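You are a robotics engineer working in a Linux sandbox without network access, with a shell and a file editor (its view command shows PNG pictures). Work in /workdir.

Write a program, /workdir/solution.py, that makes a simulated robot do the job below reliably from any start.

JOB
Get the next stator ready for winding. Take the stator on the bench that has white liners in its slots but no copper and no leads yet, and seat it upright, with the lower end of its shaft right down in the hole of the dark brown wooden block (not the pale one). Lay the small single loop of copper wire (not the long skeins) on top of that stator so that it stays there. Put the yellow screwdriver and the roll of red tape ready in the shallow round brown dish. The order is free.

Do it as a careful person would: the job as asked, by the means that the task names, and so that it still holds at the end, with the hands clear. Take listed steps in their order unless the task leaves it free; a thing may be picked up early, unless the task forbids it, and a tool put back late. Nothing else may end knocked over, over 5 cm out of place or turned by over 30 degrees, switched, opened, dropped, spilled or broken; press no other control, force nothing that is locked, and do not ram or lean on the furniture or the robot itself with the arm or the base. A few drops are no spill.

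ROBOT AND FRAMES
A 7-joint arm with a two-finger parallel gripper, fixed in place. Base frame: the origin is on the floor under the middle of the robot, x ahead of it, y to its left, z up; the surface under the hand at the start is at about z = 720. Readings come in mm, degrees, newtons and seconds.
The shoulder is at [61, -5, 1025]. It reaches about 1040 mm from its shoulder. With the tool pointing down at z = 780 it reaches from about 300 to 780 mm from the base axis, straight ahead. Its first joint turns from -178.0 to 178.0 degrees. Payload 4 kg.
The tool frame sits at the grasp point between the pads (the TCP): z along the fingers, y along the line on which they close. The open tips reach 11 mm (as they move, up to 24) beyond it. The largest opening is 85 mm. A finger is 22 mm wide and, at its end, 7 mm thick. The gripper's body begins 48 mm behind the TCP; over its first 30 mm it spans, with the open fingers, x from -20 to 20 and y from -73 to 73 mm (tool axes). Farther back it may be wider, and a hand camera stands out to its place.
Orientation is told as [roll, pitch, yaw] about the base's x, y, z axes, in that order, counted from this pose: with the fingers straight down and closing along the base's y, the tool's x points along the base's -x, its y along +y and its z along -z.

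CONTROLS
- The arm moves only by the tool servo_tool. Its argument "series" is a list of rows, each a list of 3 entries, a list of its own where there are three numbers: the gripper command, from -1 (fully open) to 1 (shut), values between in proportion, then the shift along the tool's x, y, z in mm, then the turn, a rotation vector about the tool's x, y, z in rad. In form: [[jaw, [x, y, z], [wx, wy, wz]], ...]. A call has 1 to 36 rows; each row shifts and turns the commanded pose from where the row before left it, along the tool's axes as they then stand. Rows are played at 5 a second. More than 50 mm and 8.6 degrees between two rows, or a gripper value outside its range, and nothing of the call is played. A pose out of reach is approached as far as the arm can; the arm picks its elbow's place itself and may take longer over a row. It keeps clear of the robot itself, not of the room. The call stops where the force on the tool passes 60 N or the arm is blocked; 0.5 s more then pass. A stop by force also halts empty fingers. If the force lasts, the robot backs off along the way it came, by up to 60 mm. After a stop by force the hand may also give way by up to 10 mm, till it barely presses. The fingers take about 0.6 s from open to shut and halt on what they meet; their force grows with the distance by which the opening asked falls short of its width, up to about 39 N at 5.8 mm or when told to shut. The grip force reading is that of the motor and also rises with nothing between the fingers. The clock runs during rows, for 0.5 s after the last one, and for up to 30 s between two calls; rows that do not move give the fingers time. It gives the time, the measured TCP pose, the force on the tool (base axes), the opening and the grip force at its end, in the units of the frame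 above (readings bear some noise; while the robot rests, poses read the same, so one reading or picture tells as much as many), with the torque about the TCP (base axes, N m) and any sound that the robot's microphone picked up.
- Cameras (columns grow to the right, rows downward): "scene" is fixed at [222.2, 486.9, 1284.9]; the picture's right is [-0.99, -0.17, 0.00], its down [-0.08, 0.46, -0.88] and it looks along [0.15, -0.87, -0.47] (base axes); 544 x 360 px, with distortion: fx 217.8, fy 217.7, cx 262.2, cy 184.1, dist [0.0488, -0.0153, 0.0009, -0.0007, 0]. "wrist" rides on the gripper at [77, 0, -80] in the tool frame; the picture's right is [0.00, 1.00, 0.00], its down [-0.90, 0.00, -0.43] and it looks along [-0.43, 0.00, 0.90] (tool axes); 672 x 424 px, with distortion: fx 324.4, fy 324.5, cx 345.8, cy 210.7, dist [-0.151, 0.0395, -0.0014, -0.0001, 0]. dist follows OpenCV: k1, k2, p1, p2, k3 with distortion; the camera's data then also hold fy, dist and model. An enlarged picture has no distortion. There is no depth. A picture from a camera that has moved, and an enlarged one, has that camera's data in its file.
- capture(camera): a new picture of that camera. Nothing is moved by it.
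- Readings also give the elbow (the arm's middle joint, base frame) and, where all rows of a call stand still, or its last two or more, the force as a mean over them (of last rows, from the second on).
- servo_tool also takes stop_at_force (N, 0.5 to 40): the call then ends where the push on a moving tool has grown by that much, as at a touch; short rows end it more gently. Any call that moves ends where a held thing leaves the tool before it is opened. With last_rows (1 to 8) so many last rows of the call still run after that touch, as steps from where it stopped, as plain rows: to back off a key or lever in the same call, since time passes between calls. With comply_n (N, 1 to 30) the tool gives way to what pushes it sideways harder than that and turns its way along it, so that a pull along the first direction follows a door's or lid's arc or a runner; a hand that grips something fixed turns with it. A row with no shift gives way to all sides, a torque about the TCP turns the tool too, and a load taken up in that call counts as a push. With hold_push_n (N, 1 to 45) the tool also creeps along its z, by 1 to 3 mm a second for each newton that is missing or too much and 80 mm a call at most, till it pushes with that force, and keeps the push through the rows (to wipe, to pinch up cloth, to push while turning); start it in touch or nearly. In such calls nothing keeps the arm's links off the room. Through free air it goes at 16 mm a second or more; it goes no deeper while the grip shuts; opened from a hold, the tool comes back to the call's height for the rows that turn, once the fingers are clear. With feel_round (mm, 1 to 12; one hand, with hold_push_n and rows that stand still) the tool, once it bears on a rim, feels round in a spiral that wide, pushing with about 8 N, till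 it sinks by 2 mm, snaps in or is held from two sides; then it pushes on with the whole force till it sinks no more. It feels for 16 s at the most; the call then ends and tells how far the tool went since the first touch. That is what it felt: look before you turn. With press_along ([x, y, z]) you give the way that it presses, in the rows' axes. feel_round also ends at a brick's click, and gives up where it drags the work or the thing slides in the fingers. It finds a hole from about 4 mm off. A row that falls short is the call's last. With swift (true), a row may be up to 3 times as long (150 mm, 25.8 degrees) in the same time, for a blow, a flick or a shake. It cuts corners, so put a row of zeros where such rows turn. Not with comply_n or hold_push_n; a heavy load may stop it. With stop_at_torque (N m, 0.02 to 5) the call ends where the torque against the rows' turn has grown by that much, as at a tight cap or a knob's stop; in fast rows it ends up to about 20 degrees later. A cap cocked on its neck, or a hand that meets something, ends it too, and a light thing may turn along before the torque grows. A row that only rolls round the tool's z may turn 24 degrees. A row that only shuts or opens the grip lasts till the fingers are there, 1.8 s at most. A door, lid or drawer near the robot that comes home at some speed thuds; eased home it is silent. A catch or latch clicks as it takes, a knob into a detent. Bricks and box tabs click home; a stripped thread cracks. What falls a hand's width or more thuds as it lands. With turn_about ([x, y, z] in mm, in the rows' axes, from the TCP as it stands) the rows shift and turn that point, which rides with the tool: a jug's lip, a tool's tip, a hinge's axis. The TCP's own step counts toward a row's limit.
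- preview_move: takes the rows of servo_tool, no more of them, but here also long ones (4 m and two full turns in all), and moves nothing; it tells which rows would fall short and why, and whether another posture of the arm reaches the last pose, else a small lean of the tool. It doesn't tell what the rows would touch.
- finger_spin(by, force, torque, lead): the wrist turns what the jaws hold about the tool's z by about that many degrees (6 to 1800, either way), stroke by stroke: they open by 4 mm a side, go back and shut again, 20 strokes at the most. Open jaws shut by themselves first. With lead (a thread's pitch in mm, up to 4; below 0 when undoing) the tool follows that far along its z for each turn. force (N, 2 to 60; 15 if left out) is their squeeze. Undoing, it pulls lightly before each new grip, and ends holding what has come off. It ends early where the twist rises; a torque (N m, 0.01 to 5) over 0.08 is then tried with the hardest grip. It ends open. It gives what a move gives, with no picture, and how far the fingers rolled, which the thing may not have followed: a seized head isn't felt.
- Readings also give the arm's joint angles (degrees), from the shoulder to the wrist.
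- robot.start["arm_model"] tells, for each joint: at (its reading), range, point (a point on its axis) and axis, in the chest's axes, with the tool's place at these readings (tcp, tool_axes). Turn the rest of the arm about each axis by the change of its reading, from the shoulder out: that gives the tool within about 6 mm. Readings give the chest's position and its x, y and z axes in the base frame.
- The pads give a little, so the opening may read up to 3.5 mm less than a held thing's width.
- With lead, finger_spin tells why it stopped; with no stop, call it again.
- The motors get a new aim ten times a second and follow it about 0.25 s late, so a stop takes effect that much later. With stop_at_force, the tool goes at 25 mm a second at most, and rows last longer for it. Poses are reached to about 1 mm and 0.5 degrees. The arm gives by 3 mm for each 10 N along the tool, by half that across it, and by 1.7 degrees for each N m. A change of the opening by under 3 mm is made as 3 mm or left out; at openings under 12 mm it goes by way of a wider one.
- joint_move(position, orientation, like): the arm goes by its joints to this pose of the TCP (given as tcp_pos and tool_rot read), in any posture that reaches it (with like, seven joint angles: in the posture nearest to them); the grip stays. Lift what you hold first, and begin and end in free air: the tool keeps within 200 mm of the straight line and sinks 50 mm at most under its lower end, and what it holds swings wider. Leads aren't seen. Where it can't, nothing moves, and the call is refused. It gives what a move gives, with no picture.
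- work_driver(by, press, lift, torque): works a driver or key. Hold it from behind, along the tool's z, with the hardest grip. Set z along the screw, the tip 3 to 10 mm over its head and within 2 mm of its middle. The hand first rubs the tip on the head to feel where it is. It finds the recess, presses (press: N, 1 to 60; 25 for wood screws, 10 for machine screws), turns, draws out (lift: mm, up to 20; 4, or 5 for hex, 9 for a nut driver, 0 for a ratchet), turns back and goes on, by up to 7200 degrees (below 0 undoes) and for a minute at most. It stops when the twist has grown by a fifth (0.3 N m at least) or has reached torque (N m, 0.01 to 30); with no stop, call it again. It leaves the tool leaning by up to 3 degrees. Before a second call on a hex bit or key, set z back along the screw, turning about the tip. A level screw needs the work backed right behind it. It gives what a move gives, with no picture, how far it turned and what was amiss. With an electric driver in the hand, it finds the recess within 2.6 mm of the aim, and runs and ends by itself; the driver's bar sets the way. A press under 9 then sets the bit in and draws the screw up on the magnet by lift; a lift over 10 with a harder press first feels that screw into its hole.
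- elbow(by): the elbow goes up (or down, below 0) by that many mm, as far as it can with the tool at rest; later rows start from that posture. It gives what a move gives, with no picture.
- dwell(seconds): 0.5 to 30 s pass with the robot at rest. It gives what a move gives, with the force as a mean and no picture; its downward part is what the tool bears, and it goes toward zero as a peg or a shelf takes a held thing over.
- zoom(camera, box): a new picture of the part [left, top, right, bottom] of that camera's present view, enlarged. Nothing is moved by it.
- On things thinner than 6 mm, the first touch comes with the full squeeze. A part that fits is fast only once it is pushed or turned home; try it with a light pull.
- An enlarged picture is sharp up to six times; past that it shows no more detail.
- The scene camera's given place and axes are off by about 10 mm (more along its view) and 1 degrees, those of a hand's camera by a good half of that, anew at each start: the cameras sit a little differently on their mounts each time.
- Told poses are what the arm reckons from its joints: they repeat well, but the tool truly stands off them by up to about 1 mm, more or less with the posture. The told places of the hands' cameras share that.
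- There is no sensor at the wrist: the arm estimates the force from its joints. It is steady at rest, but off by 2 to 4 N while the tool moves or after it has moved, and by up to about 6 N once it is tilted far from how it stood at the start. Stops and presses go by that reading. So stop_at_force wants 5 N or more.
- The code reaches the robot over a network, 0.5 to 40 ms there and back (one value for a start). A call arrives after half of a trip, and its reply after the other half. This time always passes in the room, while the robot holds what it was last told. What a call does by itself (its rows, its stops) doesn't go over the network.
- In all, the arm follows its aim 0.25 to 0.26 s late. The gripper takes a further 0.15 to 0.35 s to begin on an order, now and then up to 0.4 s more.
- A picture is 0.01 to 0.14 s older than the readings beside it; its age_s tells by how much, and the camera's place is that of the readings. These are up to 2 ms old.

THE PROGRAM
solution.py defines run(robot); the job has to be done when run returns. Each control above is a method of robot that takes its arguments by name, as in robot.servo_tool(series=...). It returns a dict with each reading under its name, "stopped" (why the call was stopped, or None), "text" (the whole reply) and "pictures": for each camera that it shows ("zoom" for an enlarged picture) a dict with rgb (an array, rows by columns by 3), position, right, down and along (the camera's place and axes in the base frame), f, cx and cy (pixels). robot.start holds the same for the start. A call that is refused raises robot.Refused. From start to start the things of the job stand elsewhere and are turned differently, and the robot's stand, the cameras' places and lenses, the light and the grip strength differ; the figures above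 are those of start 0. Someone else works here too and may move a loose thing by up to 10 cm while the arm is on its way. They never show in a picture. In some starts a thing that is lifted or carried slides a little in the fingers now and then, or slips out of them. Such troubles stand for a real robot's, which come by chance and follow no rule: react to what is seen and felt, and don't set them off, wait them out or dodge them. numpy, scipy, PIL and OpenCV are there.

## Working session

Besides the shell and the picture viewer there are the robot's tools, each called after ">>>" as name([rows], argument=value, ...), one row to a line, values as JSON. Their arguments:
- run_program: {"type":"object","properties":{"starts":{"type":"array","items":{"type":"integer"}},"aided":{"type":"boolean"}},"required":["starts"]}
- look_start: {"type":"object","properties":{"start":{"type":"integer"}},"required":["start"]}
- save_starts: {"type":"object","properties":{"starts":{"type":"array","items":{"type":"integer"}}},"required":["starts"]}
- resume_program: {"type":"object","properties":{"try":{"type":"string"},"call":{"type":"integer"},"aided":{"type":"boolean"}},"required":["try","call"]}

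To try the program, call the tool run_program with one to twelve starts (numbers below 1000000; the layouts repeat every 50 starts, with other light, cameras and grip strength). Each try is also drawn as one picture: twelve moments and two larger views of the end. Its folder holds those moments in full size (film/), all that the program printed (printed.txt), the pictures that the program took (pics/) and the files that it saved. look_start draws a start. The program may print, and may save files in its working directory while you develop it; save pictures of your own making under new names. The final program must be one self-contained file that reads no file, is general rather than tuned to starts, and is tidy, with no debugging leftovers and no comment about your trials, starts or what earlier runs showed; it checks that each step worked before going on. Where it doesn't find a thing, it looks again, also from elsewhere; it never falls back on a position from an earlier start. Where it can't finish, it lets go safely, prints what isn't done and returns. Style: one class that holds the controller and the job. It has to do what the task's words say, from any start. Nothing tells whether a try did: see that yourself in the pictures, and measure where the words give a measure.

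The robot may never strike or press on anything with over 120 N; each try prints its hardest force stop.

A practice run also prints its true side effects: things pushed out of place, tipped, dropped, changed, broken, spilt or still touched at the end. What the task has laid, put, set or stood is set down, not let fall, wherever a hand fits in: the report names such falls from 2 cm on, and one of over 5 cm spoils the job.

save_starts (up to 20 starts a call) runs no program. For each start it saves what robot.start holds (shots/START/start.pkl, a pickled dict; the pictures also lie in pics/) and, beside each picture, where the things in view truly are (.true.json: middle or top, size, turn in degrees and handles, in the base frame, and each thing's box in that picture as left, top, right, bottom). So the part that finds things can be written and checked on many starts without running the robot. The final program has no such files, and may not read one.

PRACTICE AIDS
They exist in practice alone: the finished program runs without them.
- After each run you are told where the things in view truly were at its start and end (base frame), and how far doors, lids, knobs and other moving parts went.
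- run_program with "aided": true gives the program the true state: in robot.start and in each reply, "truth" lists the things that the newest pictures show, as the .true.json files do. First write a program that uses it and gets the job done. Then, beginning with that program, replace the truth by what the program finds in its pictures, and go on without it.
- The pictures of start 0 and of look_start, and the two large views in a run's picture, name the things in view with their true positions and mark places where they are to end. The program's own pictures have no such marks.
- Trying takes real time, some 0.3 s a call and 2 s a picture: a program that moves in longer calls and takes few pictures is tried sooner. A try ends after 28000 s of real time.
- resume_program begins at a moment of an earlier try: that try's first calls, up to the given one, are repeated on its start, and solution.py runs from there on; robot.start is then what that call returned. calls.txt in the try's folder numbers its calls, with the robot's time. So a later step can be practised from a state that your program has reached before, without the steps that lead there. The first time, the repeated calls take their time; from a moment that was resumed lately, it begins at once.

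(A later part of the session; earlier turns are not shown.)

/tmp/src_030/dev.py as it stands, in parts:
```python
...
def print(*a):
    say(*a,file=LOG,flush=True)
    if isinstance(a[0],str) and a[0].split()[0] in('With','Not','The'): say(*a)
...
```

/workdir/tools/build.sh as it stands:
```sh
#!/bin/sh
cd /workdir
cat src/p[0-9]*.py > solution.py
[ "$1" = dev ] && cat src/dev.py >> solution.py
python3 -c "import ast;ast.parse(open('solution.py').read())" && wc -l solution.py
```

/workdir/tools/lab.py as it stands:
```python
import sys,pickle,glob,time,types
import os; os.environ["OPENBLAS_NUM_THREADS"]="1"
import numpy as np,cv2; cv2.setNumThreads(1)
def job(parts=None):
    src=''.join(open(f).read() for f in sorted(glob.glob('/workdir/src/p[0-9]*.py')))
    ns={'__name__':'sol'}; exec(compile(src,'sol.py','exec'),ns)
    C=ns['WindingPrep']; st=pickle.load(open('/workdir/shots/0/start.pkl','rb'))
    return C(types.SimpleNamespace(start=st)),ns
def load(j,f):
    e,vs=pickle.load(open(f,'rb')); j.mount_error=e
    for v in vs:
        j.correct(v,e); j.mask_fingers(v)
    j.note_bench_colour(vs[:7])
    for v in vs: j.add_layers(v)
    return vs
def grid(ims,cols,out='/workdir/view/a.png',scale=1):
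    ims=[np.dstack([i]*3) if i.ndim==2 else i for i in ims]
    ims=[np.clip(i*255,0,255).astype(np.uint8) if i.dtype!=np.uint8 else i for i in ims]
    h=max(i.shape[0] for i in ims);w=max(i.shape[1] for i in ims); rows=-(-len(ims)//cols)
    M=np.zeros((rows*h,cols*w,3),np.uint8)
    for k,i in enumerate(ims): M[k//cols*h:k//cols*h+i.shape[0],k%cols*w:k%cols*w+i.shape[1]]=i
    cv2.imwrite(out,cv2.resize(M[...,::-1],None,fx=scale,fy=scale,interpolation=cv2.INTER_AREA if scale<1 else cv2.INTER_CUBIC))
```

```bash
cd /workdir && cat runs/037_start123/log.txt | cut -c1-200 | sed -n 1,90p
```

```text
  #1 LOOK 0 survey
  #2 servo t=1 [ 416.1  196.5 1050.1] [ 0. -0. -0.] op 85.0 F [ 0.  -0.1  0.1] q [  2  17 -36  89  10  77 141] 
  #3 servo t=4 [ 550.3   27.7 1020.2] [ -0.   1. -60.] op 85.0 F [-0.8  0.7 -1.1] q [ -8  28 -18  76   8  78 110] 
  #4 LOOK 1 survey
  #5 servo t=9 [ 443.  -444.9 1036.8] [ -0.  16. 135.] op 85.0 F [ 0.9  0.7 -1.4] q [-37  28  22  75 -15  64  15] 
  #6 LOOK 2 survey
  #7 servo t=12 [ 439.8  -39.2 1037.2] [   0.   15. -180.] op 85.0 F [ 1.1 -0.8 -0.3] q [ -6   1   2 110  -3  54   9] 
  #8 servo t=12 [ 439.9  -41.2 1035.4] [ -0.  15. 180.] op 85.0 F [1.3 0.6 0.6] q [ -6   1   2 110  -3  54  10] 
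  #9 LOOK 3 survey
  #10 servo t=15 [ 678.8  -62.6 1010.1] [  0.  31. 110.] op 85.0 F [-0.9  1.  -1.4] q [ 17  40  18  64  19  70 -80] 
  #11 LOOK 4 survey
  #12 servo t=19 [699.7  29.7 958.3] [ -0.  41. 180.] op 85.0 F [ 0.3 -1.8 -1.3] q [  0  28  -5 102  27  10 -28] 
  #13 LOOK 5 survey
  #14 servo t=22 [696.7  83.5 951.4] [  -0.    5. -110.] op 85.0 F [-0.2 -0.6  0.2] q [ -8  54 -38  47  26  83  51] 
  #15 servo t=23 [696.6  83.8 953.6] [   0.    6. -110.] op 85.0 F [-0.7 -0.6  0.1] q [ -8  53 -38  48  26  82  51] 
  #16 LOOK 6 survey
MATCHES 1605
NOTE dish (array([ 342.4, -152.6,  760. ]), 'yaw 0 tilt 0.0 p0.83 e0.54')
NOTE block (array([430.7,  78.9, 765. ]), 'yaw -0 tilt 0.0 p0.93 e0.70')
NOTE tape (array([ 435.4, -351.9,  739. ]), 'yaw 0 tilt 0.0 p0.97 e0.75')
NOTE screwdriver (array([ 673.7, -182.9,  730. ]), 'yaw 22 tilt 0.0 p0.84 e0.53')
NOTE stator (array([906.2,  36.7, 759.4]), 'yaw -2 tilt 18.6 p0.96 e0.52')
NOTE loop (array([715.4, -35.7, 724. ]), 'yaw 4 tilt 0.0 p0.82 e0.65')
CAL [ -1.1   0.9 -11.   -0.2   0.4  -0.5] [43.5  2.9  2.1] [('spool', array([887.5, 150. , 812. ]), 0.79), ('wound stator', array([817.5, -77.5, 765. ]), 0.72)]
  #17 servo t=54 [696.7  83.8 953.6] [   0.    6. -110.] op 85.0 F [-0.8 -0.5  0. ] q [ -8  53 -38  48  26  82  51] 
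  #18 servo t=57 [ 433.1 -350.6  809.6] [   0.   -0. -105.] op 85.0 F [-0.7  1.  -0.4] q [-66  49 -39  90  36  54  89] 
  #19 servo t=58 [ 435.9 -352.1  809.7] [   0.   -0. -105.] op 85.0 F [-2.3  0.3 -0.2] q [-65  50 -39  90  36  54  90] 
  #20 LOOK 7 hover
NOTE tape (array([ 436.1, -352.2,  739. ]), 'yaw 0 tilt 0.0 p0.91 e0.75')
  #21 servo t=59 [ 435.9 -352.2  809.8] [   0.   -0. -105.] op 85.0 F [-2.3  0.3 -0.3] q [-65  50 -39  90  36  54  90] 
  #22 servo t=60 [ 436.1 -351.8  784.7] [  -0.    0. -105.] op 85.0 F [-0.9 -0.6  0.1] q [-65  52 -37  90  37  52  89] 
  #23 servo t=63 [ 435.5 -352.2  744.6] [   0.   -0. -105.] op 85.0 F [-0.5  1.6  0.1] q [-63  55 -34  91  40  46  87] 
  #24 servo t=64 [ 435.4 -352.3  744.8] [   0.   -0. -105.] op 60.5 F [-0.4  1.7  0.1] q [-63  55 -34  92  40  46  87] 
  #25 servo t=66 [ 436.1 -352.4  774.5] [   0.   -0. -105.] op 60.5 F [-0.8  0.7 -2.3] q [-64  52 -36  91  38  49  88] 
  #26 servo t=67 [ 435.5 -352.7  810.8] [   0.   -0. -105.] op 60.5 F [-0.6  1.1 -2.2] q [-65  49 -38  90  36  54  90] 
  #27 servo t=68 [ 330.3 -198.8  810.6] [   0.   -0. -105.] op 60.5 F [ 0.5 -0.6 -2.4] q [-65  33 -38 125  38  34  73] 
  #28 servo t=69 [ 329.4 -199.1  806.9] [   0.   -0. -105.] op 60.5 F [ 0.3  0.4 -1.3] q [-64  34 -38 125  39  33  73] 
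  #29 LOOK 8 hover
HOLD tape [0.8 0.4 5. ] moved [ 0.5  0.4 -0.8] turned [ 0.  -1.4  0.1] e0.73
NOTE dish (array([ 341.1, -154.1,  760. ]), 'yaw 0 tilt 0.0 p0.73 e0.57')
  #30 servo t=73 [ 352.8 -108.9  774.8] [   0.    1. -105.] op 60.5 F [-1.2 -0.8 -0.2] q [-43  36 -30 130  43  24  53] 
  #31 servo t=76 [ 352.9 -109.3  752.1] [   0.    2. -105.] op 60.5 F [-0.4  1.4  1.3] q [-40  38 -24 132  48  18  50] stopped in row 10: the force on the tool changed by as much as was asked; the com
LOWER 2.1
  #32 servo t=77 [ 352.9 -109.3  752.1] [   0.    2. -105.] op 70.3 F [-0.3  1.7  0.5] q [-40  38 -24 132  48  18  50] 
  #33 servo t=78 [ 353.1 -108.9  812.3] [   0.    2. -105.] op 70.3 F [-1.8  0.6 -1.8] q [-51  31 -38 129  36  30  60] 
  #34 servo t=80 [ 353.1 -108.9  812.2] [   0.    2. -105.] op 85.0 F [-1.7  0.6 -1.8] q [-51  31 -38 129  36  30  60] 
  #35 servo t=81 [ 340.4 -161.4  928.8] [   0.   16. -100.] op 85.0 F [-0.3 -1.3 -1.4] q [-88  30 -64 112  14  59  98] 
  #36 LOOK 9 overlook
NOTE dish (array([ 340.1, -155.2,  760. ]), 'yaw 0 tilt 0.0 p0.74 e0.79')
NOTE tape (array([ 352.7, -110.6,  751.3]), 'yaw 0 tilt 2.4 p0.91 e0.81')
CONFIRM tape True 
  #37 servo t=83 [ 340.4 -160.7  928. ] [  -0.   16. -100.] op 85.0 F [-0.7 -1.1 -1.3] q [-87  30 -64 112  14  59  98] 
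  #38 servo t=86 [ 667.9 -185.8  813.9] [   0.    4. -158.] op 85.0 F [-1.6  0.8  0.4] q [-29  57 -24  63  21  61  28] 
  #39 LOOK 10 hover
NOTE screwdriver (array([ 672.5, -184.2,  730. ]), 'yaw 22 tilt 0.0 p0.77 e0.62')
  #40 servo t=88 [ 667.5 -186.2  814. ] [   0.    4. -158.] op 44.4 F [-1.3  0.8  0.4] q [-29  57 -24  63  21  60  28] 
  #41 servo t=89 [ 668.3 -186.2  788.5] [   0.    4. -158.] op 44.4 F [-0.6 -0.2 -0.5] q [-29  59 -24  64  21  58  27] 
  #42 servo t=92 [ 670.9 -185.1  749. ] [   0.    4. -158.] op 44.4 F [-0.5  0.6 -1.2] q [-28  62 -22  64  22  54  27] 
  #43 servo t=93 [ 671.  -185.1  749.1] [   0.    4. -158.] op 18.5 F [-0.5  0.5 -1.1] q [-28  62 -22  64  22  54  27] 
  #44 servo t=94 [ 671.3 -184.8  779.2] [   0.    4. -158.] op 0.0 F [-1.2  1.3 -2.8] q [-28  60 -23  64  21  57  27] stopped in row 4: the held thing left the tool; the commanded pose is now the meas
With the screwdriver: stopped in row 4: the held thing left the tool; the commanded pose is now the measured one.
  #45 dwell t=96 [ 671.3 -184.8  779.1] [   0.    4. -158.] op 0.0 F [-1.2  1.3 -2.8] q [-28  60 -23  64  21  57  27] 
  #46 servo t=97 [ 671.3 -184.8  779.2] [   0.    4. -158.] op 38.8 F [-1.1  1.3 -2.8] q [-28  60 -23  64  21  57  27] 
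  #47 servo t=99 [ 668.7 -186.   849.3] [   0.    4. -158.] op 38.8 F [-0.2 -2.  -1.4] q [-29  54 -24  61  19  65  28] 
  #48 servo t=101 [ 668.6 -186.1  849.2] [   0.    4. -158.] op 85.0 F [-0.2 -2.  -1.4] q [-29  54 -24  61  19  65  28] 
  #49 servo t=103 [ 333.3 -157.5  928.1] [   0.   16. -160.] op 85.0 F [ 0.9  0.4 -2.1] q [-86  10 -47 127 -10  39  67] 
  #50 LOOK 11 overlook
NOTE dish (array([ 340.2, -155.6,  760. ]), 'yaw 0 tilt 0.0 p0.75 e0.81')
NOTE screwdriver False
  #51 servo t=106 [ 333.7 -157.6  928.2] [   0.   16. -160.] op 85.0 F [ 0.9  0.4 -2.2] q [-86  10 -47 127 -10  39  67] 
  #52 servo t=109 [ 667.7 -186.   897.1] [   0.   15. -160.] op 85.0 F [-1.4  0.   0.1] q [-36  47 -28  71  14  54  31] 
  #53 servo t=110 [ 667.1 -187.1  898.6] [   0.   15. -160.] op 85.0 F [-0.5 -0.3 -0.7] q [-36  47 -28  71  13  54  32] 
  #54 LOOK 12 overlook
NOTE screwdriver (array([ 676. , -188.3,  730. ]), 'yaw 15 tilt 0.0 p0.69 e0.55')
CONFIRM screwdriver False 
  #55 servo t=112 [ 667.1 -186.9  898.5] [   0.   15. -160.] op 85.0 F [-0.6 -0.3 -0.7] q [-36  47 -28  71  13  54  32] 
  #56 servo t=113 [ 663.6 -190.6  814. ] [  -0.    8. -165.] op 85.0 F [-0.8 -0.1 -0.3] q [-30  54 -22  70  16  53  25] 
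  #57 LOOK 13 hover
NOTE screwdriver (array([ 676.6, -188.5,  730. ]), 'yaw 16 tilt 0.0 p0.74 e0.59')
  #58 servo t=116 [ 663.6 -190.9  814.3] [  -0.    8. -165.] op 44.1 F [-0.9 -0.1 -0.1] q [-30  54 -22  70  16  53  25] 
  #59 servo t=117 [ 668.8 -191.5  789.3] [  -0.    8. -165.] op 44.1 F [-1.9  0.9 -0.4] q [-30  56 -21  69  16  50  24] 
  #60 servo t=119 [ 672.1 -189.   749. ] [   0.    8. -164.] op 44.1 F [ 0.8 -0.7  1.6] q [-29  60 -21  69  19  48  23] 
  #61 servo t=121 [ 672.1 -189.   749.2] [   0.    8. -164.] op 18.5 F [ 0.7 -0.6  1.6] q [-29  60 -21  69  19  48  23] 
  #62 servo t=122 [ 672.1 -189.   779.3] [   0.    8. -164.] op 18.5 F [ 0.2  0.3 -3.1] q [-30  58 -22  68  18  51  24] 
  #63 servo t=123 [ 672.5 -189.1  815.6] [   0.    8. -164.] op 17.8 F [-0.8 -0.6 -1. ] q [-30  55 -22  67  17  55  24] 
  #64 servo t=126 [ 331.9 -180.6  822. ] [   0.   16. -150.] op 17.8 F [ 1.5 -0.4  0.5] q [-80  32 -43 131  18  20  56] 
  #65 LOOK 14 hover
HOLD screwdriver [ 4.7  1.6 15.8] moved [ 2.8  1.6 -3.8] turned [-0.9 -1.8 -0.3] e0.42
NOTE dish (array([ 339.4, -156.1,  760. ]), 'yaw 0 tilt 0.0 p0.63 e0.71')
  #66 servo t=128 [ 329.8 -181.1  787.2] [  -1.   18. -150.] op 17.8 F [-0.2  0.3 -0.1] q [-79  38 -38 132  21  14  57] 
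```

```bash
cd /workdir && grep -n -i -E "stator|With" runs/037_start127/log.txt | cut -c1-200 | sed -n 1,60p
```

```text
23:NOTE stator (array([908.2,  35.6, 756.3]), 'yaw -2 tilt 18.7 p0.97 e0.43')
25:CAL [-0.2  1.4 -8.5  0.3 -0.5  0.3] [43.2  2.8  1.8] [('spool', array([885., 150., 812.]), 0.84), ('wound stator', array([817.5, -75. , 765. ]), 0.69)]
83:NOTE stator (array([906.7,  36.7, 760.7]), 'yaw -2 tilt 18.4 p0.86 e0.70')
87:NOTE stator (array([906.5,  36.4, 760. ]), 'yaw -2 tilt 18.2 p0.77 e0.66')
102:  #78 LOOK 15 draw_stator_out
103:HOLD stator [-64.3   3.6  54.7] moved [-23.5   3.6  31.4] turned [-1.1  6.6 -1.4] e0.38
104:With the stator: the stator has slid to the end of its shaft.
116:NOTE stator (array([769.6,  81.2, 762.1]), 'yaw -6 tilt 3.6 p0.67 e0.58')
117:CONFIRM stator False 
121:NOTE stator (array([770.2,  81.6, 761.2]), 'yaw -6 tilt 3.6 p0.66 e0.55')
125:NOTE stator (array([768.7,  84.3, 760.6]), 'yaw -6 tilt 4.5 p0.80 e0.70')
133:  #103 LOOK 19 draw_stator_out
134:HOLD stator [-40.7   1.1  23.6] moved [0.1 1.1 0.4] turned [-0.2 -0.3 -0.2] e0.39
138:HOLD stator [-41.    0.9  23.4] moved [-0.2 -0.2 -0.2] turned [ 0.  -0.1  0.2] e0.38
141:  #108 LOOK 21 seat_stator
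142:HOLD stator [-41.1   0.9  23. ] moved [-0.1 -0.1 -0.4] turned [ 0.4 -0.4 -0.4] e0.26
155:NOTE stator (array([431.4,  78.4, 784.4]), 'yaw -3 tilt 0.2 p0.80 e0.53')
156:CONFIRM stator True 
175:NOTE stator (array([428.6,  79.6, 783.4]), 'yaw -3 tilt 0.2 p0.78 e0.65')
187:NOTE stator (array([428.7,  78.2, 784.7]), 'yaw -3 tilt 0.3 p0.84 e0.58')
204:NOTE stator (array([428.6,  78.1, 785.1]), 'yaw -3 tilt 0.1 p0.84 e0.57')
205:CONFIRM stator True 
208:NOTE stator (array([428.7,  78.3, 785.2]), 'yaw -3 tilt 0.3 p0.84 e0.57')
```

View /workdir/runs/037_start127/film.png

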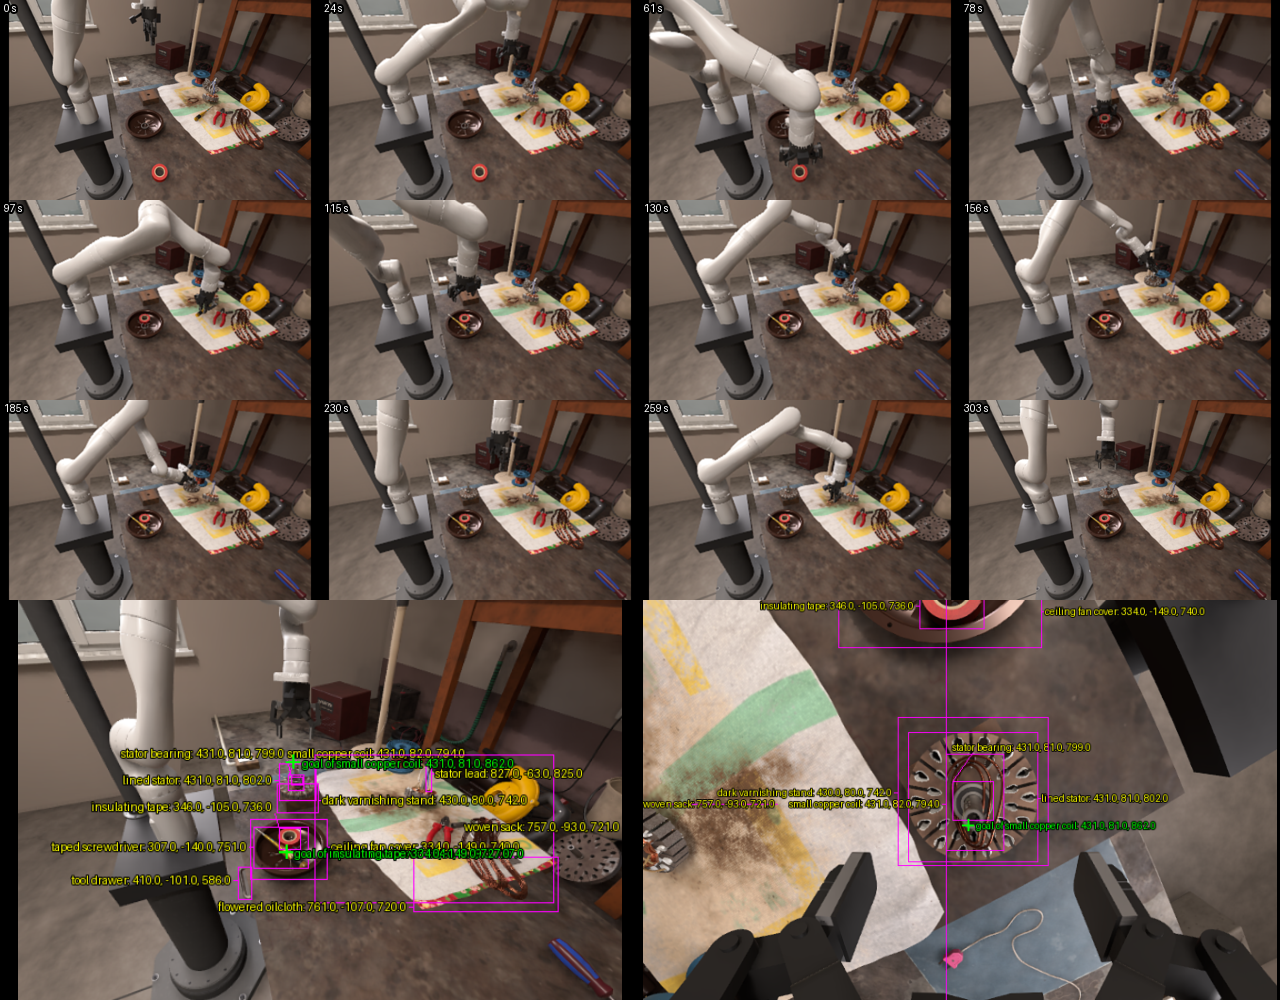

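```bash
cd /workdir && tools/build.sh && wc -l solution.py && awk 'length>112{print FILENAME": "FNR": "length}' solution.py; python -m pyflakes solution.py 2>&1 | head; md5sum solution.py; grep -n -E "open\(|pickle|print\(" solution.py
```

```text
1099 solution.py
1099 solution.py
python3.13: No module named pyflakes
42f58c39b0d136ea7f789ea758e7ac80  solution.py
1067:                print(f"With the {what}: {trouble}.")
1095:        print("Not done: " + ", ".join(undone) + "." if undone else "The job is done.")
```

>>> run_program(starts=[129,130,131,132,134,135])

```text
start 129: the program ran to its end; ended at 1271 s after 380 calls; force stops 0; side effects: none; picture: runs/038_start129/film.png
truly, at the start (base frame, mm): taped screwdriver middle [706.0, -168.0, 729.0], turned 21.0 degrees; ceiling fan cover middle [394.0, -218.0, 740.0], turned 171.0 degrees; insulating tape middle [397.0, -482.0, 729.0], turned -57.0 degrees; lined stator middle [909.0, 34.0, 776.0], turned -81.0 degrees; dark varnishing stand bore top [430.0, 80.0, 744.0], turned -90.0 degrees; small copper coil middle [714.0, -33.0, 723.0]; pliers handle middle [756.0, -221.0, 730.0], turned to -0.0 degrees (shut 0.0, open 32.0); pliers middle [775.0, -236.0, 730.0], turned 38.0 degrees; flowered oilcloth middle [761.0, -107.0, 720.0], its own corners [[549.0, 186.0, 720.0], [566.0, -407.0, 720.0], [978.0, -413.0, 720.0], [985.0, 195.0, 720.0]], 100% lying open; dark varnishing stand middle [430.0, 80.0, 742.0], turned -90.0 degrees; woven sack middle [757.0, -93.0, 721.0], its own corners [[537.0, 196.0, 721.0], [558.0, -381.0, 722.0], [982.0, -398.0, 721.0], [995.0, 216.0, 721.0]], 100% lying open; stator lead middle [827.0, -63.0, 825.0]
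truly, at the end (base frame, mm): taped screwdriver middle [422.0, -229.0, 751.0], turned 15.0 degrees; ceiling fan cover middle [394.0, -218.0, 740.0], turned 171.0 degrees; insulating tape middle [406.0, -179.0, 733.0], turned -59.0 degrees; lined stator middle [434.0, 69.0, 821.0], turned 38.0 degrees; dark varnishing stand bore top [430.0, 80.0, 744.0], turned -90.0 degrees; small copper coil middle [714.0, -33.0, 723.0]; stator bearing middle [434.0, 68.0, 818.0], turned to 0.2 degrees (shut 0.0, open 360.0); stator lead middle [827.0, -63.0, 825.0]; stator lead middle [831.0, -35.0, 810.0]; stator lead middle [837.0, -31.0, 808.0]; half-wound stator middle [820.0, -68.0, 778.0], turned -91.0 degrees; woven sack middle [757.0, -93.0, 721.0], its own corners [[537.0, 196.0, 721.0], [558.0, -381.0, 722.0], [982.0, -397.0, 721.0], [995.0, 215.0, 721.0]], 100% lying open; flowered oilcloth middle [761.0, -107.0, 720.0], its own corners [[549.0, 186.0, 720.0], [566.0, -407.0, 720.0], [978.0, -412.0, 720.0], [985.0, 193.0, 720.0]], 100% lying open; dark varnishing stand middle [430.0, 80.0, 742.0], turned -90.0 degrees; pliers handle middle [756.0, -221.0, 730.0], turned to -0.0 degrees (shut 0.0, open 32.0); pliers middle [775.0, -236.0, 730.0], turned 38.0 degrees
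truly, parts that move: pliers handle turns from 0 (shut) to 32 (open) degrees: -0 at the start, -0 to -0 on the way, -0 at the end; stator bearing turns from 0 (shut) to 360 (open) degrees: 0 at the start, 0 to 0.2 on the way, 0.2 at the end; tape drawer slides from 0 (shut) to 320 (open) mm: 0 at the start, 0 to 0 on the way, 0 at the end; tool drawer slides from 0 (shut) to 320 (open) mm: 0 at the start, 0 to 0 on the way, 0 at the end
With the stator: the stator is not to be found.
With the stator: the stator is not to be found.
With the stator: the stator is not to be found.
With the stator: the stator is not to be found.
With the stator: the stator is not to be found.
With the loop: the stator is not to be found.
With the loop: the stator is not to be found.
With the loop: the stator is not to be found.
With the loop: the stator is not to be found.
With the loop: the stator is not to be found.
With the stator: the stator is not to be found.
With the stator: the stator is not to be found.
With the stator: the stator is not to be found.
With the stator: the stator is not to be found.
With the stator: the stator is not to be found.
With the loop: the stator is not to be found.
With the loop: the stator is not to be found.
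With the loop: the stator is not to be found.
With the loop: the stator is not to be found.
With the loop: the stator is not to be found.
Not done: stator, loop.

start 130: the program ran to its end; ended at 245 s after 119 calls; force stops 0; side effects: none; picture: runs/038_start130/film.png
truly, at the start (base frame, mm): taped screwdriver middle [706.0, -168.0, 729.0], turned 21.0 degrees; ceiling fan cover middle [345.0, -236.0, 740.0], turned -82.0 degrees; insulating tape middle [361.0, -450.0, 729.0], turned 173.0 degrees; lined stator middle [909.0, 34.0, 776.0], turned -81.0 degrees; dark varnishing stand bore top [430.0, 80.0, 744.0], turned -90.0 degrees; small copper coil middle [714.0, -33.0, 723.0]; dark varnishing stand middle [430.0, 80.0, 742.0], turned -90.0 degrees; stator lead middle [827.0, -63.0, 825.0]; stator lead middle [831.0, -35.0, 810.0]; stator lead middle [837.0, -31.0, 808.0]; woven sack middle [757.0, -93.0, 721.0], its own corners [[537.0, 196.0, 721.0], [558.0, -381.0, 722.0], [982.0, -398.0, 721.0], [995.0, 216.0, 721.0]], 100% lying open; flowered oilcloth middle [761.0, -107.0, 720.0], its own corners [[549.0, 186.0, 720.0], [566.0, -407.0, 720.0], [978.0, -413.0, 720.0], [985.0, 195.0, 720.0]], 100% lying open; half-wound stator middle [820.0, -68.0, 778.0], turned -91.0 degrees
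truly, at the end (base frame, mm): taped screwdriver middle [317.0, -226.0, 751.0], turned -165.0 degrees; ceiling fan cover middle [345.0, -236.0, 740.0], turned -82.0 degrees; insulating tape middle [333.0, -282.0, 737.0], turned 174.0 degrees; lined stator middle [431.0, 78.0, 802.0], turned 39.0 degrees; dark varnishing stand bore top [430.0, 80.0, 744.0], turned -90.0 degrees; small copper coil middle [434.0, 79.0, 795.0]; stator bearing middle [431.0, 78.0, 799.0], turned to 0.0 degrees (shut 0.0, open 360.0); dark varnishing stand middle [430.0, 80.0, 742.0], turned -90.0 degrees; tool drawer middle [410.0, -101.0, 586.0], slid to 0.0 (shut 0.0, open 320.0); woven sack middle [757.0, -93.0, 721.0], its own corners [[539.0, 196.0, 721.0], [558.0, -380.0, 722.0], [982.0, -397.0, 721.0], [995.0, 214.0, 721.0]], 100% lying open; stator lead middle [827.0, -63.0, 825.0]; stator lead middle [831.0, -35.0, 810.0]; flowered oilcloth middle [761.0, -107.0, 720.0], its own corners [[550.0, 186.0, 720.0], [566.0, -407.0, 720.0], [978.0, -412.0, 720.0], [985.0, 192.0, 720.0]], 100% lying open; stator lead middle [837.0, -31.0, 808.0]
truly, parts that move: pliers handle turns from 0 (shut) to 32 (open) degrees: -0 at the start, -0 to -0 on the way, 0 at the end; stator bearing turns from 0 (shut) to 360 (open) degrees: 0 at the start, 0 to 0 on the way, 0 at the end; tape drawer slides from 0 (shut) to 320 (open) mm: 0 at the start, 0 to 0 on the way, 0 at the end; tool drawer slides from 0 (shut) to 320 (open) mm: 0 at the start, 0 to 0 on the way, 0 at the end
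The job is done.

start 131: the program ran to its end; ended at 244 s after 118 calls; force stops 0; side effects: none; picture: runs/038_start131/film.png
truly, at the start (base frame, mm): taped screwdriver middle [706.0, -168.0, 729.0], turned 21.0 degrees; ceiling fan cover middle [360.0, -295.0, 740.0], turned -134.0 degrees; insulating tape middle [473.0, -588.0, 729.0], turned 39.0 degrees; lined stator middle [909.0, 33.0, 776.0], turned -81.0 degrees; dark varnishing stand bore top [430.0, 80.0, 744.0], turned -90.0 degrees; small copper coil middle [714.0, -34.0, 723.0]; dark varnishing stand middle [430.0, 80.0, 742.0], turned -90.0 degrees
truly, at the end (base frame, mm): taped screwdriver middle [388.0, -296.0, 751.0], turned -27.0 degrees; ceiling fan cover middle [360.0, -295.0, 740.0], turned -134.0 degrees; insulating tape middle [359.0, -335.0, 733.0], turned 45.0 degrees; lined stator middle [431.0, 80.0, 802.0], turned 40.0 degrees; small copper coil middle [433.0, 80.0, 791.0]; stator bearing middle [431.0, 80.0, 799.0], turned to 0.1 degrees (shut 0.0, open 360.0); dark varnishing stand middle [430.0, 80.0, 742.0], turned -90.0 degrees; tool drawer middle [410.0, -101.0, 586.0], slid to 0.0 (shut 0.0, open 320.0); woven sack middle [757.0, -93.0, 721.0], its own corners [[539.0, 196.0, 721.0], [558.0, -380.0, 722.0], [982.0, -398.0, 721.0], [995.0, 216.0, 721.0]], 100% lying open; stator lead middle [831.0, -36.0, 810.0]; stator lead middle [837.0, -31.0, 808.0]; flowered oilcloth middle [761.0, -107.0, 720.0], its own corners [[549.0, 186.0, 720.0], [566.0, -407.0, 720.0], [978.0, -413.0, 720.0], [985.0, 193.0, 720.0]], 100% lying open
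truly, parts that move: pliers handle turns from 0 (shut) to 32 (open) degrees: -0 at the start, -0 to -0 on the way, 0 at the end; stator bearing turns from 0 (shut) to 360 (open) degrees: 0 at the start, 0 to 0.1 on the way, 0.1 at the end; tape drawer slides from 0 (shut) to 320 (open) mm: 0 at the start, 0 to 0 on the way, 0 at the end; tool drawer slides from 0 (shut) to 320 (open) mm: 0 at the start, 0 to 0 on the way, 0 at the end
The job is done.

start 132: the program ran to its end; ended at 239 s after 116 calls; force stops 0; side effects: none; picture: runs/038_start132/film.png
truly, at the start (base frame, mm): taped screwdriver middle [706.0, -118.0, 729.0], turned 21.0 degrees; ceiling fan cover middle [392.0, -125.0, 740.0], turned 78.0 degrees; insulating tape middle [456.0, -438.0, 729.0], turned -51.0 degrees; lined stator middle [909.0, 83.0, 776.0], turned -81.0 degrees; dark varnishing stand bore top [430.0, 130.0, 744.0], turned -90.0 degrees; small copper coil middle [714.0, 16.0, 723.0]
truly, at the end (base frame, mm): taped screwdriver middle [364.0, -124.0, 751.0], turned -154.0 degrees; ceiling fan cover middle [392.0, -125.0, 740.0], turned 78.0 degrees; insulating tape middle [381.0, -170.0, 736.0], turned -50.0 degrees; lined stator middle [430.0, 129.0, 802.0], turned 41.0 degrees; dark varnishing stand bore top [430.0, 130.0, 744.0], turned -90.0 degrees; small copper coil middle [433.0, 131.0, 791.0]; stator bearing middle [430.0, 129.0, 799.0], turned to -0.0 degrees (shut 0.0, open 360.0); dark varnishing stand middle [430.0, 130.0, 742.0], turned -90.0 degrees; tool drawer middle [410.0, -51.0, 586.0], slid to 0.0 (shut 0.0, open 320.0); woven sack middle [757.0, -43.0, 721.0], its own corners [[540.0, 245.0, 721.0], [558.0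, -330.0, 722.0], [982.0, -348.0, 721.0], [995.0, 266.0, 721.0]], 100% lying open; flowered oilcloth middle [762.0, -57.0, 720.0], its own corners [[550.0, 236.0, 720.0], [566.0, -357.0, 720.0], [978.0, -363.0, 720.0], [985.0, 244.0, 720.0]], 100% lying open
truly, parts that move: pliers handle turns from 0 (shut) to 32 (open) degrees: -0 at the start, -0 to -0 on the way, 0 at the end; stator bearing turns from 0 (shut) to 360 (open) degrees: 0 at the start, 0 to 0 on the way, -0 at the end; tape drawer slides from 0 (shut) to 320 (open) mm: 0 at the start, 0 to 0 on the way, 0 at the end; tool drawer slides from 0 (shut) to 320 (open) mm: 0 at the start, 0 to 0 on the way, 0 at the end
The job is done.

start 134: the program ran to its end; ended at 288 s after 157 calls; force stops 0; side effects: none; picture: runs/038_start134/film.png
truly, at the start (base frame, mm): taped screwdriver middle [706.0, -168.0, 729.0], turned 21.0 degrees; ceiling fan cover middle [395.0, -153.0, 740.0], turned 90.0 degrees; insulating tape middle [485.0, -587.0, 729.0], turned 78.0 degrees; lined stator middle [909.0, 34.0, 776.0], turned -81.0 degrees; dark varnishing stand bore top [430.0, 80.0, 744.0], turned -90.0 degrees; small copper coil middle [714.0, -33.0, 723.0]
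truly, at the end (base frame, mm): taped screwdriver middle [420.0, -160.0, 751.0], turned -42.0 degrees; ceiling fan cover middle [395.0, -153.0, 740.0], turned 89.0 degrees; insulating tape middle [384.0, -199.0, 737.0], turned 94.0 degrees; lined stator middle [430.0, 79.0, 802.0], turned 40.0 degrees; dark varnishing stand bore top [430.0, 80.0, 744.0], turned -90.0 degrees; small copper coil middle [432.0, 82.0, 796.0]; stator bearing middle [430.0, 79.0, 799.0], turned to -0.1 degrees (shut 0.0, open 360.0); dark varnishing stand middle [430.0, 80.0, 742.0], turned -90.0 degrees; tool drawer middle [410.0, -101.0, 586.0], slid to 0.0 (shut 0.0, open 320.0); woven sack middle [757.0, -93.0, 721.0], its own corners [[542.0, 195.0, 721.0], [558.0, -380.0, 722.0], [982.0, -396.0, 721.0], [995.0, 214.0, 721.0]], 100% lying open; flowered oilcloth middle [761.0, -107.0, 720.0], its own corners [[550.0, 185.0, 720.0], [566.0, -407.0, 720.0], [978.0, -412.0, 720.0], [985.0, 191.0, 720.0]], 100% lying open
truly, parts that move: pliers handle turns from 0 (shut) to 32 (open) degrees: -0 at the start, -0 to -0 on the way, 0 at the end; stator bearing turns from 0 (shut) to 360 (open) degrees: 0 at the start, -0.1 to 0 on the way, -0.1 at the end; tape drawer slides from 0 (shut) to 320 (open) mm: 0 at the start, 0 to 0 on the way, 0 at the end; parts drawer slides from 0 (shut) to 320 (open) mm: 0 at the start, 0 to 0 on the way, 0 at the end; tool drawer slides from 0 (shut) to 320 (open) mm: 0 at the start, 0 to 0 on the way, 0 at the end
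With the tape: stopped in row 8: the held thing left the tool; the commanded pose is now the measured one.
With the screwdriver: stopped in row 6: the held thing left the tool; the commanded pose is now the measured one.
The job is done.

start 135: the program ran to its end; ended at 243 s after 119 calls; force stops 0; side effects: none; picture: runs/038_start135/film.png
truly, at the start (base frame, mm): taped screwdriver middle [706.0, -168.0, 729.0], turned 21.0 degrees; ceiling fan cover middle [345.0, -361.0, 740.0], turned 84.0 degrees; insulating tape middle [404.0, -580.0, 729.0], turned -153.0 degrees; lined stator middle [909.0, 33.0, 776.0], turned -81.0 degrees; dark varnishing stand bore top [430.0, 80.0, 744.0], turned -90.0 degrees; small copper coil middle [714.0, -34.0, 723.0]
truly, at the end (base frame, mm): taped screwdriver middle [371.0, -367.0, 751.0], turned -42.0 degrees; ceiling fan cover middle [345.0, -361.0, 740.0], turned 84.0 degrees; insulating tape middle [336.0, -400.0, 733.0], turned -152.0 degrees; lined stator middle [431.0, 80.0, 802.0], turned 39.0 degrees; small copper coil middle [435.0, 82.0, 791.0]; stator bearing middle [431.0, 80.0, 799.0], turned to -0.2 degrees (shut 0.0, open 360.0); dark varnishing stand middle [430.0, 80.0, 742.0], turned -90.0 degrees; tool drawer middle [410.0, -101.0, 586.0], slid to 0.0 (shut 0.0, open 320.0); woven sack middle [757.0, -93.0, 721.0], its own corners [[540.0, 196.0, 721.0], [558.0, -380.0, 722.0], [982.0, -397.0, 721.0], [995.0, 214.0, 721.0]], 100% lying open; stator lead middle [827.0, -63.0, 825.0]; stator lead middle [831.0, -36.0, 810.0]; flowered oilcloth middle [761.0, -107.0, 720.0], its own corners [[550.0, 185.0, 720.0], [566.0, -407.0, 720.0], [978.0, -412.0, 720.0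], [985.0, 192.0, 720.0]], 100% lying open; stator lead middle [837.0, -31.0, 808.0]
truly, parts that move: pliers handle turns from 0 (shut) to 32 (open) degrees: -0 at the start, -0 to -0 on the way, 0 at the end; stator bearing turns from 0 (shut) to 360 (open) degrees: 0 at the start, -0.2 to 0 on the way, -0.2 at the end; tape drawer slides from 0 (shut) to 320 (open) mm: 0 at the start, 0 to 0 on the way, 0 at the end; tool drawer slides from 0 (shut) to 320 (open) mm: 0 at the start, 0 to 0 on the way, 0 at the end
The job is done.
```

```bash
cd /workdir && ls runs/038_start129 runs/038_start129/pics | head -70 && sed -n 55,110p runs/038_start129/calls.txt | cut -c1-220; cat tools/pick.py; cat src/dev.py
```

```text
runs/038_start129:
calls.txt
film
film.png
pics
printed.txt
solution.py

runs/038_start129/pics:
000_scene.json
000_scene.png
000_wrist.json
000_wrist.png
001_wrist.json
001_wrist.png
004_wrist.json
004_wrist.png
007_wrist.json
007_wrist.png
009_wrist.json
009_wrist.png
012_wrist.json
012_wrist.png
014_wrist.json
014_wrist.png
017_wrist.json
017_wrist.png
024_wrist.json
024_wrist.png
035_wrist.json
035_wrist.png
044_wrist.json
044_wrist.png
048_wrist.json
048_wrist.png
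059_wrist.json
059_wrist.png
068_wrist.json
068_wrist.png
073_wrist.json
073_wrist.png
077_wrist.json
077_wrist.png
094_wrist.json
094_wrist.png
099_wrist.json
099_wrist.png
101_wrist.json
101_wrist.png
110_wrist.json
110_wrist.png
112_wrist.json
112_wrist.png
115_wrist.json
115_wrist.png
118_wrist.json
118_wrist.png
121_wrist.json
121_wrist.png
123_wrist.json
123_wrist.png
125_wrist.json
125_wrist.png
127_wrist.json
127_wrist.png
133_wrist.json
133_wrist.png
136_wrist.json
136_wrist.png
138_wrist.json
55 111.4 s servo_tool
56 115.3 s servo_tool
57 116.2 s servo_tool
58 116.3 s capture
59 119.6 s servo_tool
60 121.8 s servo_tool
61 121.8 s capture
62 124.2 s servo_tool
63 125.7 s servo_tool
64 128.2 s servo_tool
65 129.8 s servo_tool
66 131.1 s servo_tool
67 132.4 s servo_tool
68 133.8 s servo_tool
69 135.1 s servo_tool
70 136.5 s servo_tool
71 137.8 s servo_tool
72 139.2 s servo_tool
73 140.5 s servo_tool
74 142.4 s servo_tool
75 142.4 s capture
76 146.8 s servo_tool
77 152.7 s servo_tool
78 153.8 s servo_tool
79 153.8 s capture
80 159.8 s servo_tool
81 159.9 s capture
82 164.7 s servo_tool
83 167.7 s servo_tool
84 169.0 s servo_tool
85 170.9 s servo_tool
86 172.4 s servo_tool
87 174.4 s servo_tool
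88 174.4 s capture
89 181.1 s servo_tool
90 181.1 s capture
91 188.7 s servo_tool
92 188.7 s capture
93 197.3 s servo_tool
94 198.2 s servo_tool
95 198.3 s capture
96 202.8 s servo_tool
97 202.8 s capture
98 207.9 s servo_tool
99 207.9 s capture
100 211.2 s servo_tool
101 211.2 s capture
102 213.4 s servo_tool
103 213.4 s capture
104 245.1 s servo_tool
105 246.1 s servo_tool
106 249.6 s servo_tool
107 250.6 s servo_tool
108 250.6 s capture
109 253.9 s servo_tool
110 254.9 s servo_tool
import sys; sys.path.insert(0,'tools')
from lab import *
ims=[]
for a in sys.argv[3:]:
    r,k=a.split(':'); e,vs=pickle.load(open(glob.glob('runs/'+r)[0]+'/views.pkl','rb')); im=vs[int(k)].rgb.copy(); cv2.putText(im,a+' '+vs[int(k)].label,(5,20),0,0.7,(255,255,0),2); ims.append(im)
grid(ims,int(sys.argv[1]),scale=float(sys.argv[2]))


# ---- development wrapper
import pickle, sys, time, traceback
np.set_printoptions(precision=1, suppress=True, linewidth=200)
TN={'tape':'insulating tape','screwdriver':'taped screwdriver','loop':'small copper coil','block':'dark varnishing stand','dish':'ceiling fan cover','stator':'lined stator'}
LOG=open('log.txt','w'); say=print
def print(*a):
    say(*a,file=LOG,flush=True)
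    if isinstance(a[0],str) and a[0].split()[0] in('With','Not','The'): say(*a)
class Spy:
    def __init__(s, robot): s.r=robot; s.n=0; s.start=robot.start; s.Refused=robot.Refused; s.T={}; s.note(robot.start)
    def note(s,r):
        for t in r.get('truth') or []:
            o=s.T.get(t['name']); s.T[t['name']]=t
            if t['name']=='stator lead':
                c=np.array(t['centre']); d=min(np.linalg.norm(c-p-[0,y,0]) for p in np.array([[827,-63,825],[831,-36,810],[837,-31,808]]) for y in (0,50,100))
                if d>2.5 and not getattr(s,'_lead',0): s._lead=1; print('LEAD moved',c,'False')
            elif o and 'centre' in t and np.linalg.norm(np.subtract(o['centre'],t['centre']))>3: print('      truth',t['name'],t['centre'],t.get('yaw'),t.get('tilt'))
    def __getattr__(s,k):
        if k[0]=='_': raise AttributeError(k)
        def f(**a):
            r=getattr(s.r,k)(**a); s.n+=1
            if k=='capture': s.note(r)
            else:
                print('  #%d %s t=%.0f'%(s.n,k[:5],r['time_s']),np.array(r['tcp_pos']),np.array(r['tool_rot']).round(),'op',r['opening'],'F',np.array(r['ft_force']),'q',np.array(r['joint angles']).round().astype(int),r['stopped'] or '', *[l for l in r['text'].split('\n') if 'ound' in l or 'heard' in l])
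            return r
        return f
class Dev(WindingPrep):
    saved=[]
    def look(s):
        v=super().look(); k=SimpleNamespace(**{a:b for a,b in vars(v).items() if a not in('free','layers')}); k.truth=dict(s.robot.T); k.label=sys._getframe(1).f_code.co_name; k.held=s.held and SimpleNamespace(**vars(s.held)); s.saved.append(k)
        print('  #%d LOOK %d'%(s.robot.n,len(s.saved)-1),k.label); return v
    def calibrate(s,v):
        n=super().calibrate(v); print('MATCHES',n); return n
    def note(s,name,views,m,r):
        ok=super().note(name,views,m,r); t=s.things.get(name)
        print('NOTE',name,ok and (t.place,'yaw %.0f tilt %.1f p%.2f e%.2f'%(s.bearing(t.rot[:,0]),np.degrees(np.arccos(min(1,t.rot[2,2]))),t.patches,t.edges))); return ok
    def fit(s,*a,**k):
        f=super().fit(*a,**k); s.fits=getattr(s,'fits',[])+[f]
        if sys._getframe(1).f_code.co_name=='lay_loop': print('HOLD below [] e%.2f p%.2f'%(f.edges,f.patches))
        return f
    def check_hold(s,view=None):
        if s.held and view: p,r=s.held.place,s.held.rot; s.fits=[]
        try: super().check_hold(view)
        finally:
            if s.held and view: print('HOLD',s.held.name,s.held.place,'moved',s.held.place-p,'turned',np.degrees(Rotation.from_matrix(s.held.rot@r.T).as_rotvec()),'e%.2f'%max([f.edges for f in s.fits],default=-1))
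    def lower(s,*a,**k):
        d=super().lower(*a,**k); print('LOWER %.1f'%d); return d
    def loop_lies_on(s,st):
        c,f=s.sample(s.view,s.view.layers['copper'],(st.place+s.rings(np.arange(19,52,1.5),5,60)).reshape(6,-1,3)); s.dev_copper=(c*f).mean(1); return super().loop_lies_on(st)
    def confirm(s,name):
        ok=super().confirm(name); print('CONFIRM',name,ok,getattr(s,'dev_copper',np.zeros(0))*100 if name=='loop' else ''); return ok
    def survey(s):
        ok=super().survey(); print('CAL',s.mount_error,s.bench_colour*10,[(n,s.things[n].place,round(float(s.things[n].patches),2)) for n in ('spool','wound stator') if n in s.things]); return ok
def run(robot):
    j=Dev(Spy(robot))
    try: j.work()
    except Exception: traceback.print_exc(file=sys.stdout)
    finally: pickle.dump((j.mount_error,j.saved),open('views.pkl','wb'))
```

```bash
cd /workdir && cat tools/lab.py && python - <<'E'
import cv2, numpy as np, json
d='runs/038_start129/pics/'
ims=[]
for k in ['077','094','099','101','110','112']:
    im=cv2.imread(d+k+'_wrist.png'); cv2.putText(im,k,(5,25),0,0.9,(0,255,255),2); ims.append(im)
    print(k,json.load(open(d+k+'_wrist.json')))
cv2.imwrite('view/a.png',np.vstack([np.hstack(ims[i:i+2]) for i in (0,2,4)]))
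E
```

```text
import sys,pickle,glob,time,types
import os; os.environ["OPENBLAS_NUM_THREADS"]="1"
import numpy as np,cv2; cv2.setNumThreads(1)
def job(parts=None):
    src=''.join(open(f).read() for f in sorted(glob.glob('/workdir/src/p[0-9]*.py')))
    ns={'__name__':'sol'}; exec(compile(src,'sol.py','exec'),ns)
    C=ns['WindingPrep']; st=pickle.load(open('/workdir/shots/0/start.pkl','rb'))
    return C(types.SimpleNamespace(start=st)),ns
def load(j,f):
    e,vs=pickle.load(open(f,'rb')); j.mount_error=e
    for v in vs:
        j.correct(v,e); j.mask_fingers(v)
    j.note_bench_colour(vs[:7])
    for v in vs: j.add_layers(v)
    return vs
def grid(ims,cols,out='/workdir/view/a.png',scale=1):
    ims=[np.dstack([i]*3) if i.ndim==2 else i for i in ims]
    ims=[np.clip(i*255,0,255).astype(np.uint8) if i.dtype!=np.uint8 else i for i in ims]
    h=max(i.shape[0] for i in ims);w=max(i.shape[1] for i in ims); rows=-(-len(ims)//cols)
    M=np.zeros((rows*h,cols*w,3),np.uint8)
    for k,i in enumerate(ims): M[k//cols*h:k//cols*h+i.shape[0],k%cols*w:k%cols*w+i.shape[1]]=i
    cv2.imwrite(out,cv2.resize(M[...,::-1],None,fx=scale,fy=scale,interpolation=cv2.INTER_AREA if scale<1 else cv2.INTER_CUBIC))
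077 {'position': [865.8, 33.7, 993.5], 'right': [-0.6011, -0.7863, -0.1435], 'down': [-0.728, 0.6127, -0.3076], 'along': [0.3297, -0.0803, -0.9407], 'f': 324.4, 'cx': 345.8, 'cy': 210.7, 'fy': 324.5, 'dist': [-0.151, 0.0395, -0.0014, -0.0001, 0], 'model': 'radial', 'age_s': 0.101}
094 {'position': [752.4, 63.9, 950.2], 'right': [-0.5951, -0.7921, -0.1362], 'down': [-0.7309, 0.6038, -0.3181], 'along': [0.3342, -0.0897, -0.9383], 'f': 324.4, 'cx': 345.8, 'cy': 210.7, 'fy': 324.5, 'dist': [-0.151, 0.0395, -0.0014, -0.0001, 0], 'model': 'radial', 'age_s': 0.109}
099 {'position': [541.5, -51.9, 995.6], 'right': [0.9943, -0.1064, 0.0056], 'down': [-0.0846, -0.8201, -0.5659], 'along': [0.0647, 0.5622, -0.8245], 'f': 324.4, 'cx': 345.8, 'cy': 210.7, 'fy': 324.5, 'dist': [-0.151, 0.0395, -0.0014, -0.0001, 0], 'model': 'radial', 'age_s': 0.108}
101 {'position': [423.9, 34.7, 991.3], 'right': [0.9942, -0.1073, 0.0082], 'down': [-0.0803, -0.7909, -0.6067], 'along': [0.0716, 0.6025, -0.7949], 'f': 324.4, 'cx': 345.8, 'cy': 210.7, 'fy': 324.5, 'dist': [-0.151, 0.0395, -0.0014, -0.0001, 0], 'model': 'radial', 'age_s': 0.113}
110 {'position': [440.4, 124.9, 1045.5], 'right': [0.9847, -0.1745, -0.0026], 'down': [-0.1713, -0.9689, 0.1788], 'along': [-0.0337, -0.1757, -0.9839], 'f': 324.4, 'cx': 345.8, 'cy': 210.7, 'fy': 324.5, 'dist': [-0.151, 0.0395, -0.0014, -0.0001, 0], 'model': 'radial', 'age_s': 0.109}
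112 {'position': [515.5, 223.0, 1142.9], 'right': [0.8678, -0.4969, 0.0017], 'down': [-0.4518, -0.7876, 0.4189], 'along': [-0.2068, -0.3643, -0.908], 'f': 324.4, 'cx': 345.8, 'cy': 210.7, 'fy': 324.5, 'dist': [-0.151, 0.0395, -0.0014, -0.0001, 0], 'model': 'radial', 'age_s': 0.116}
```

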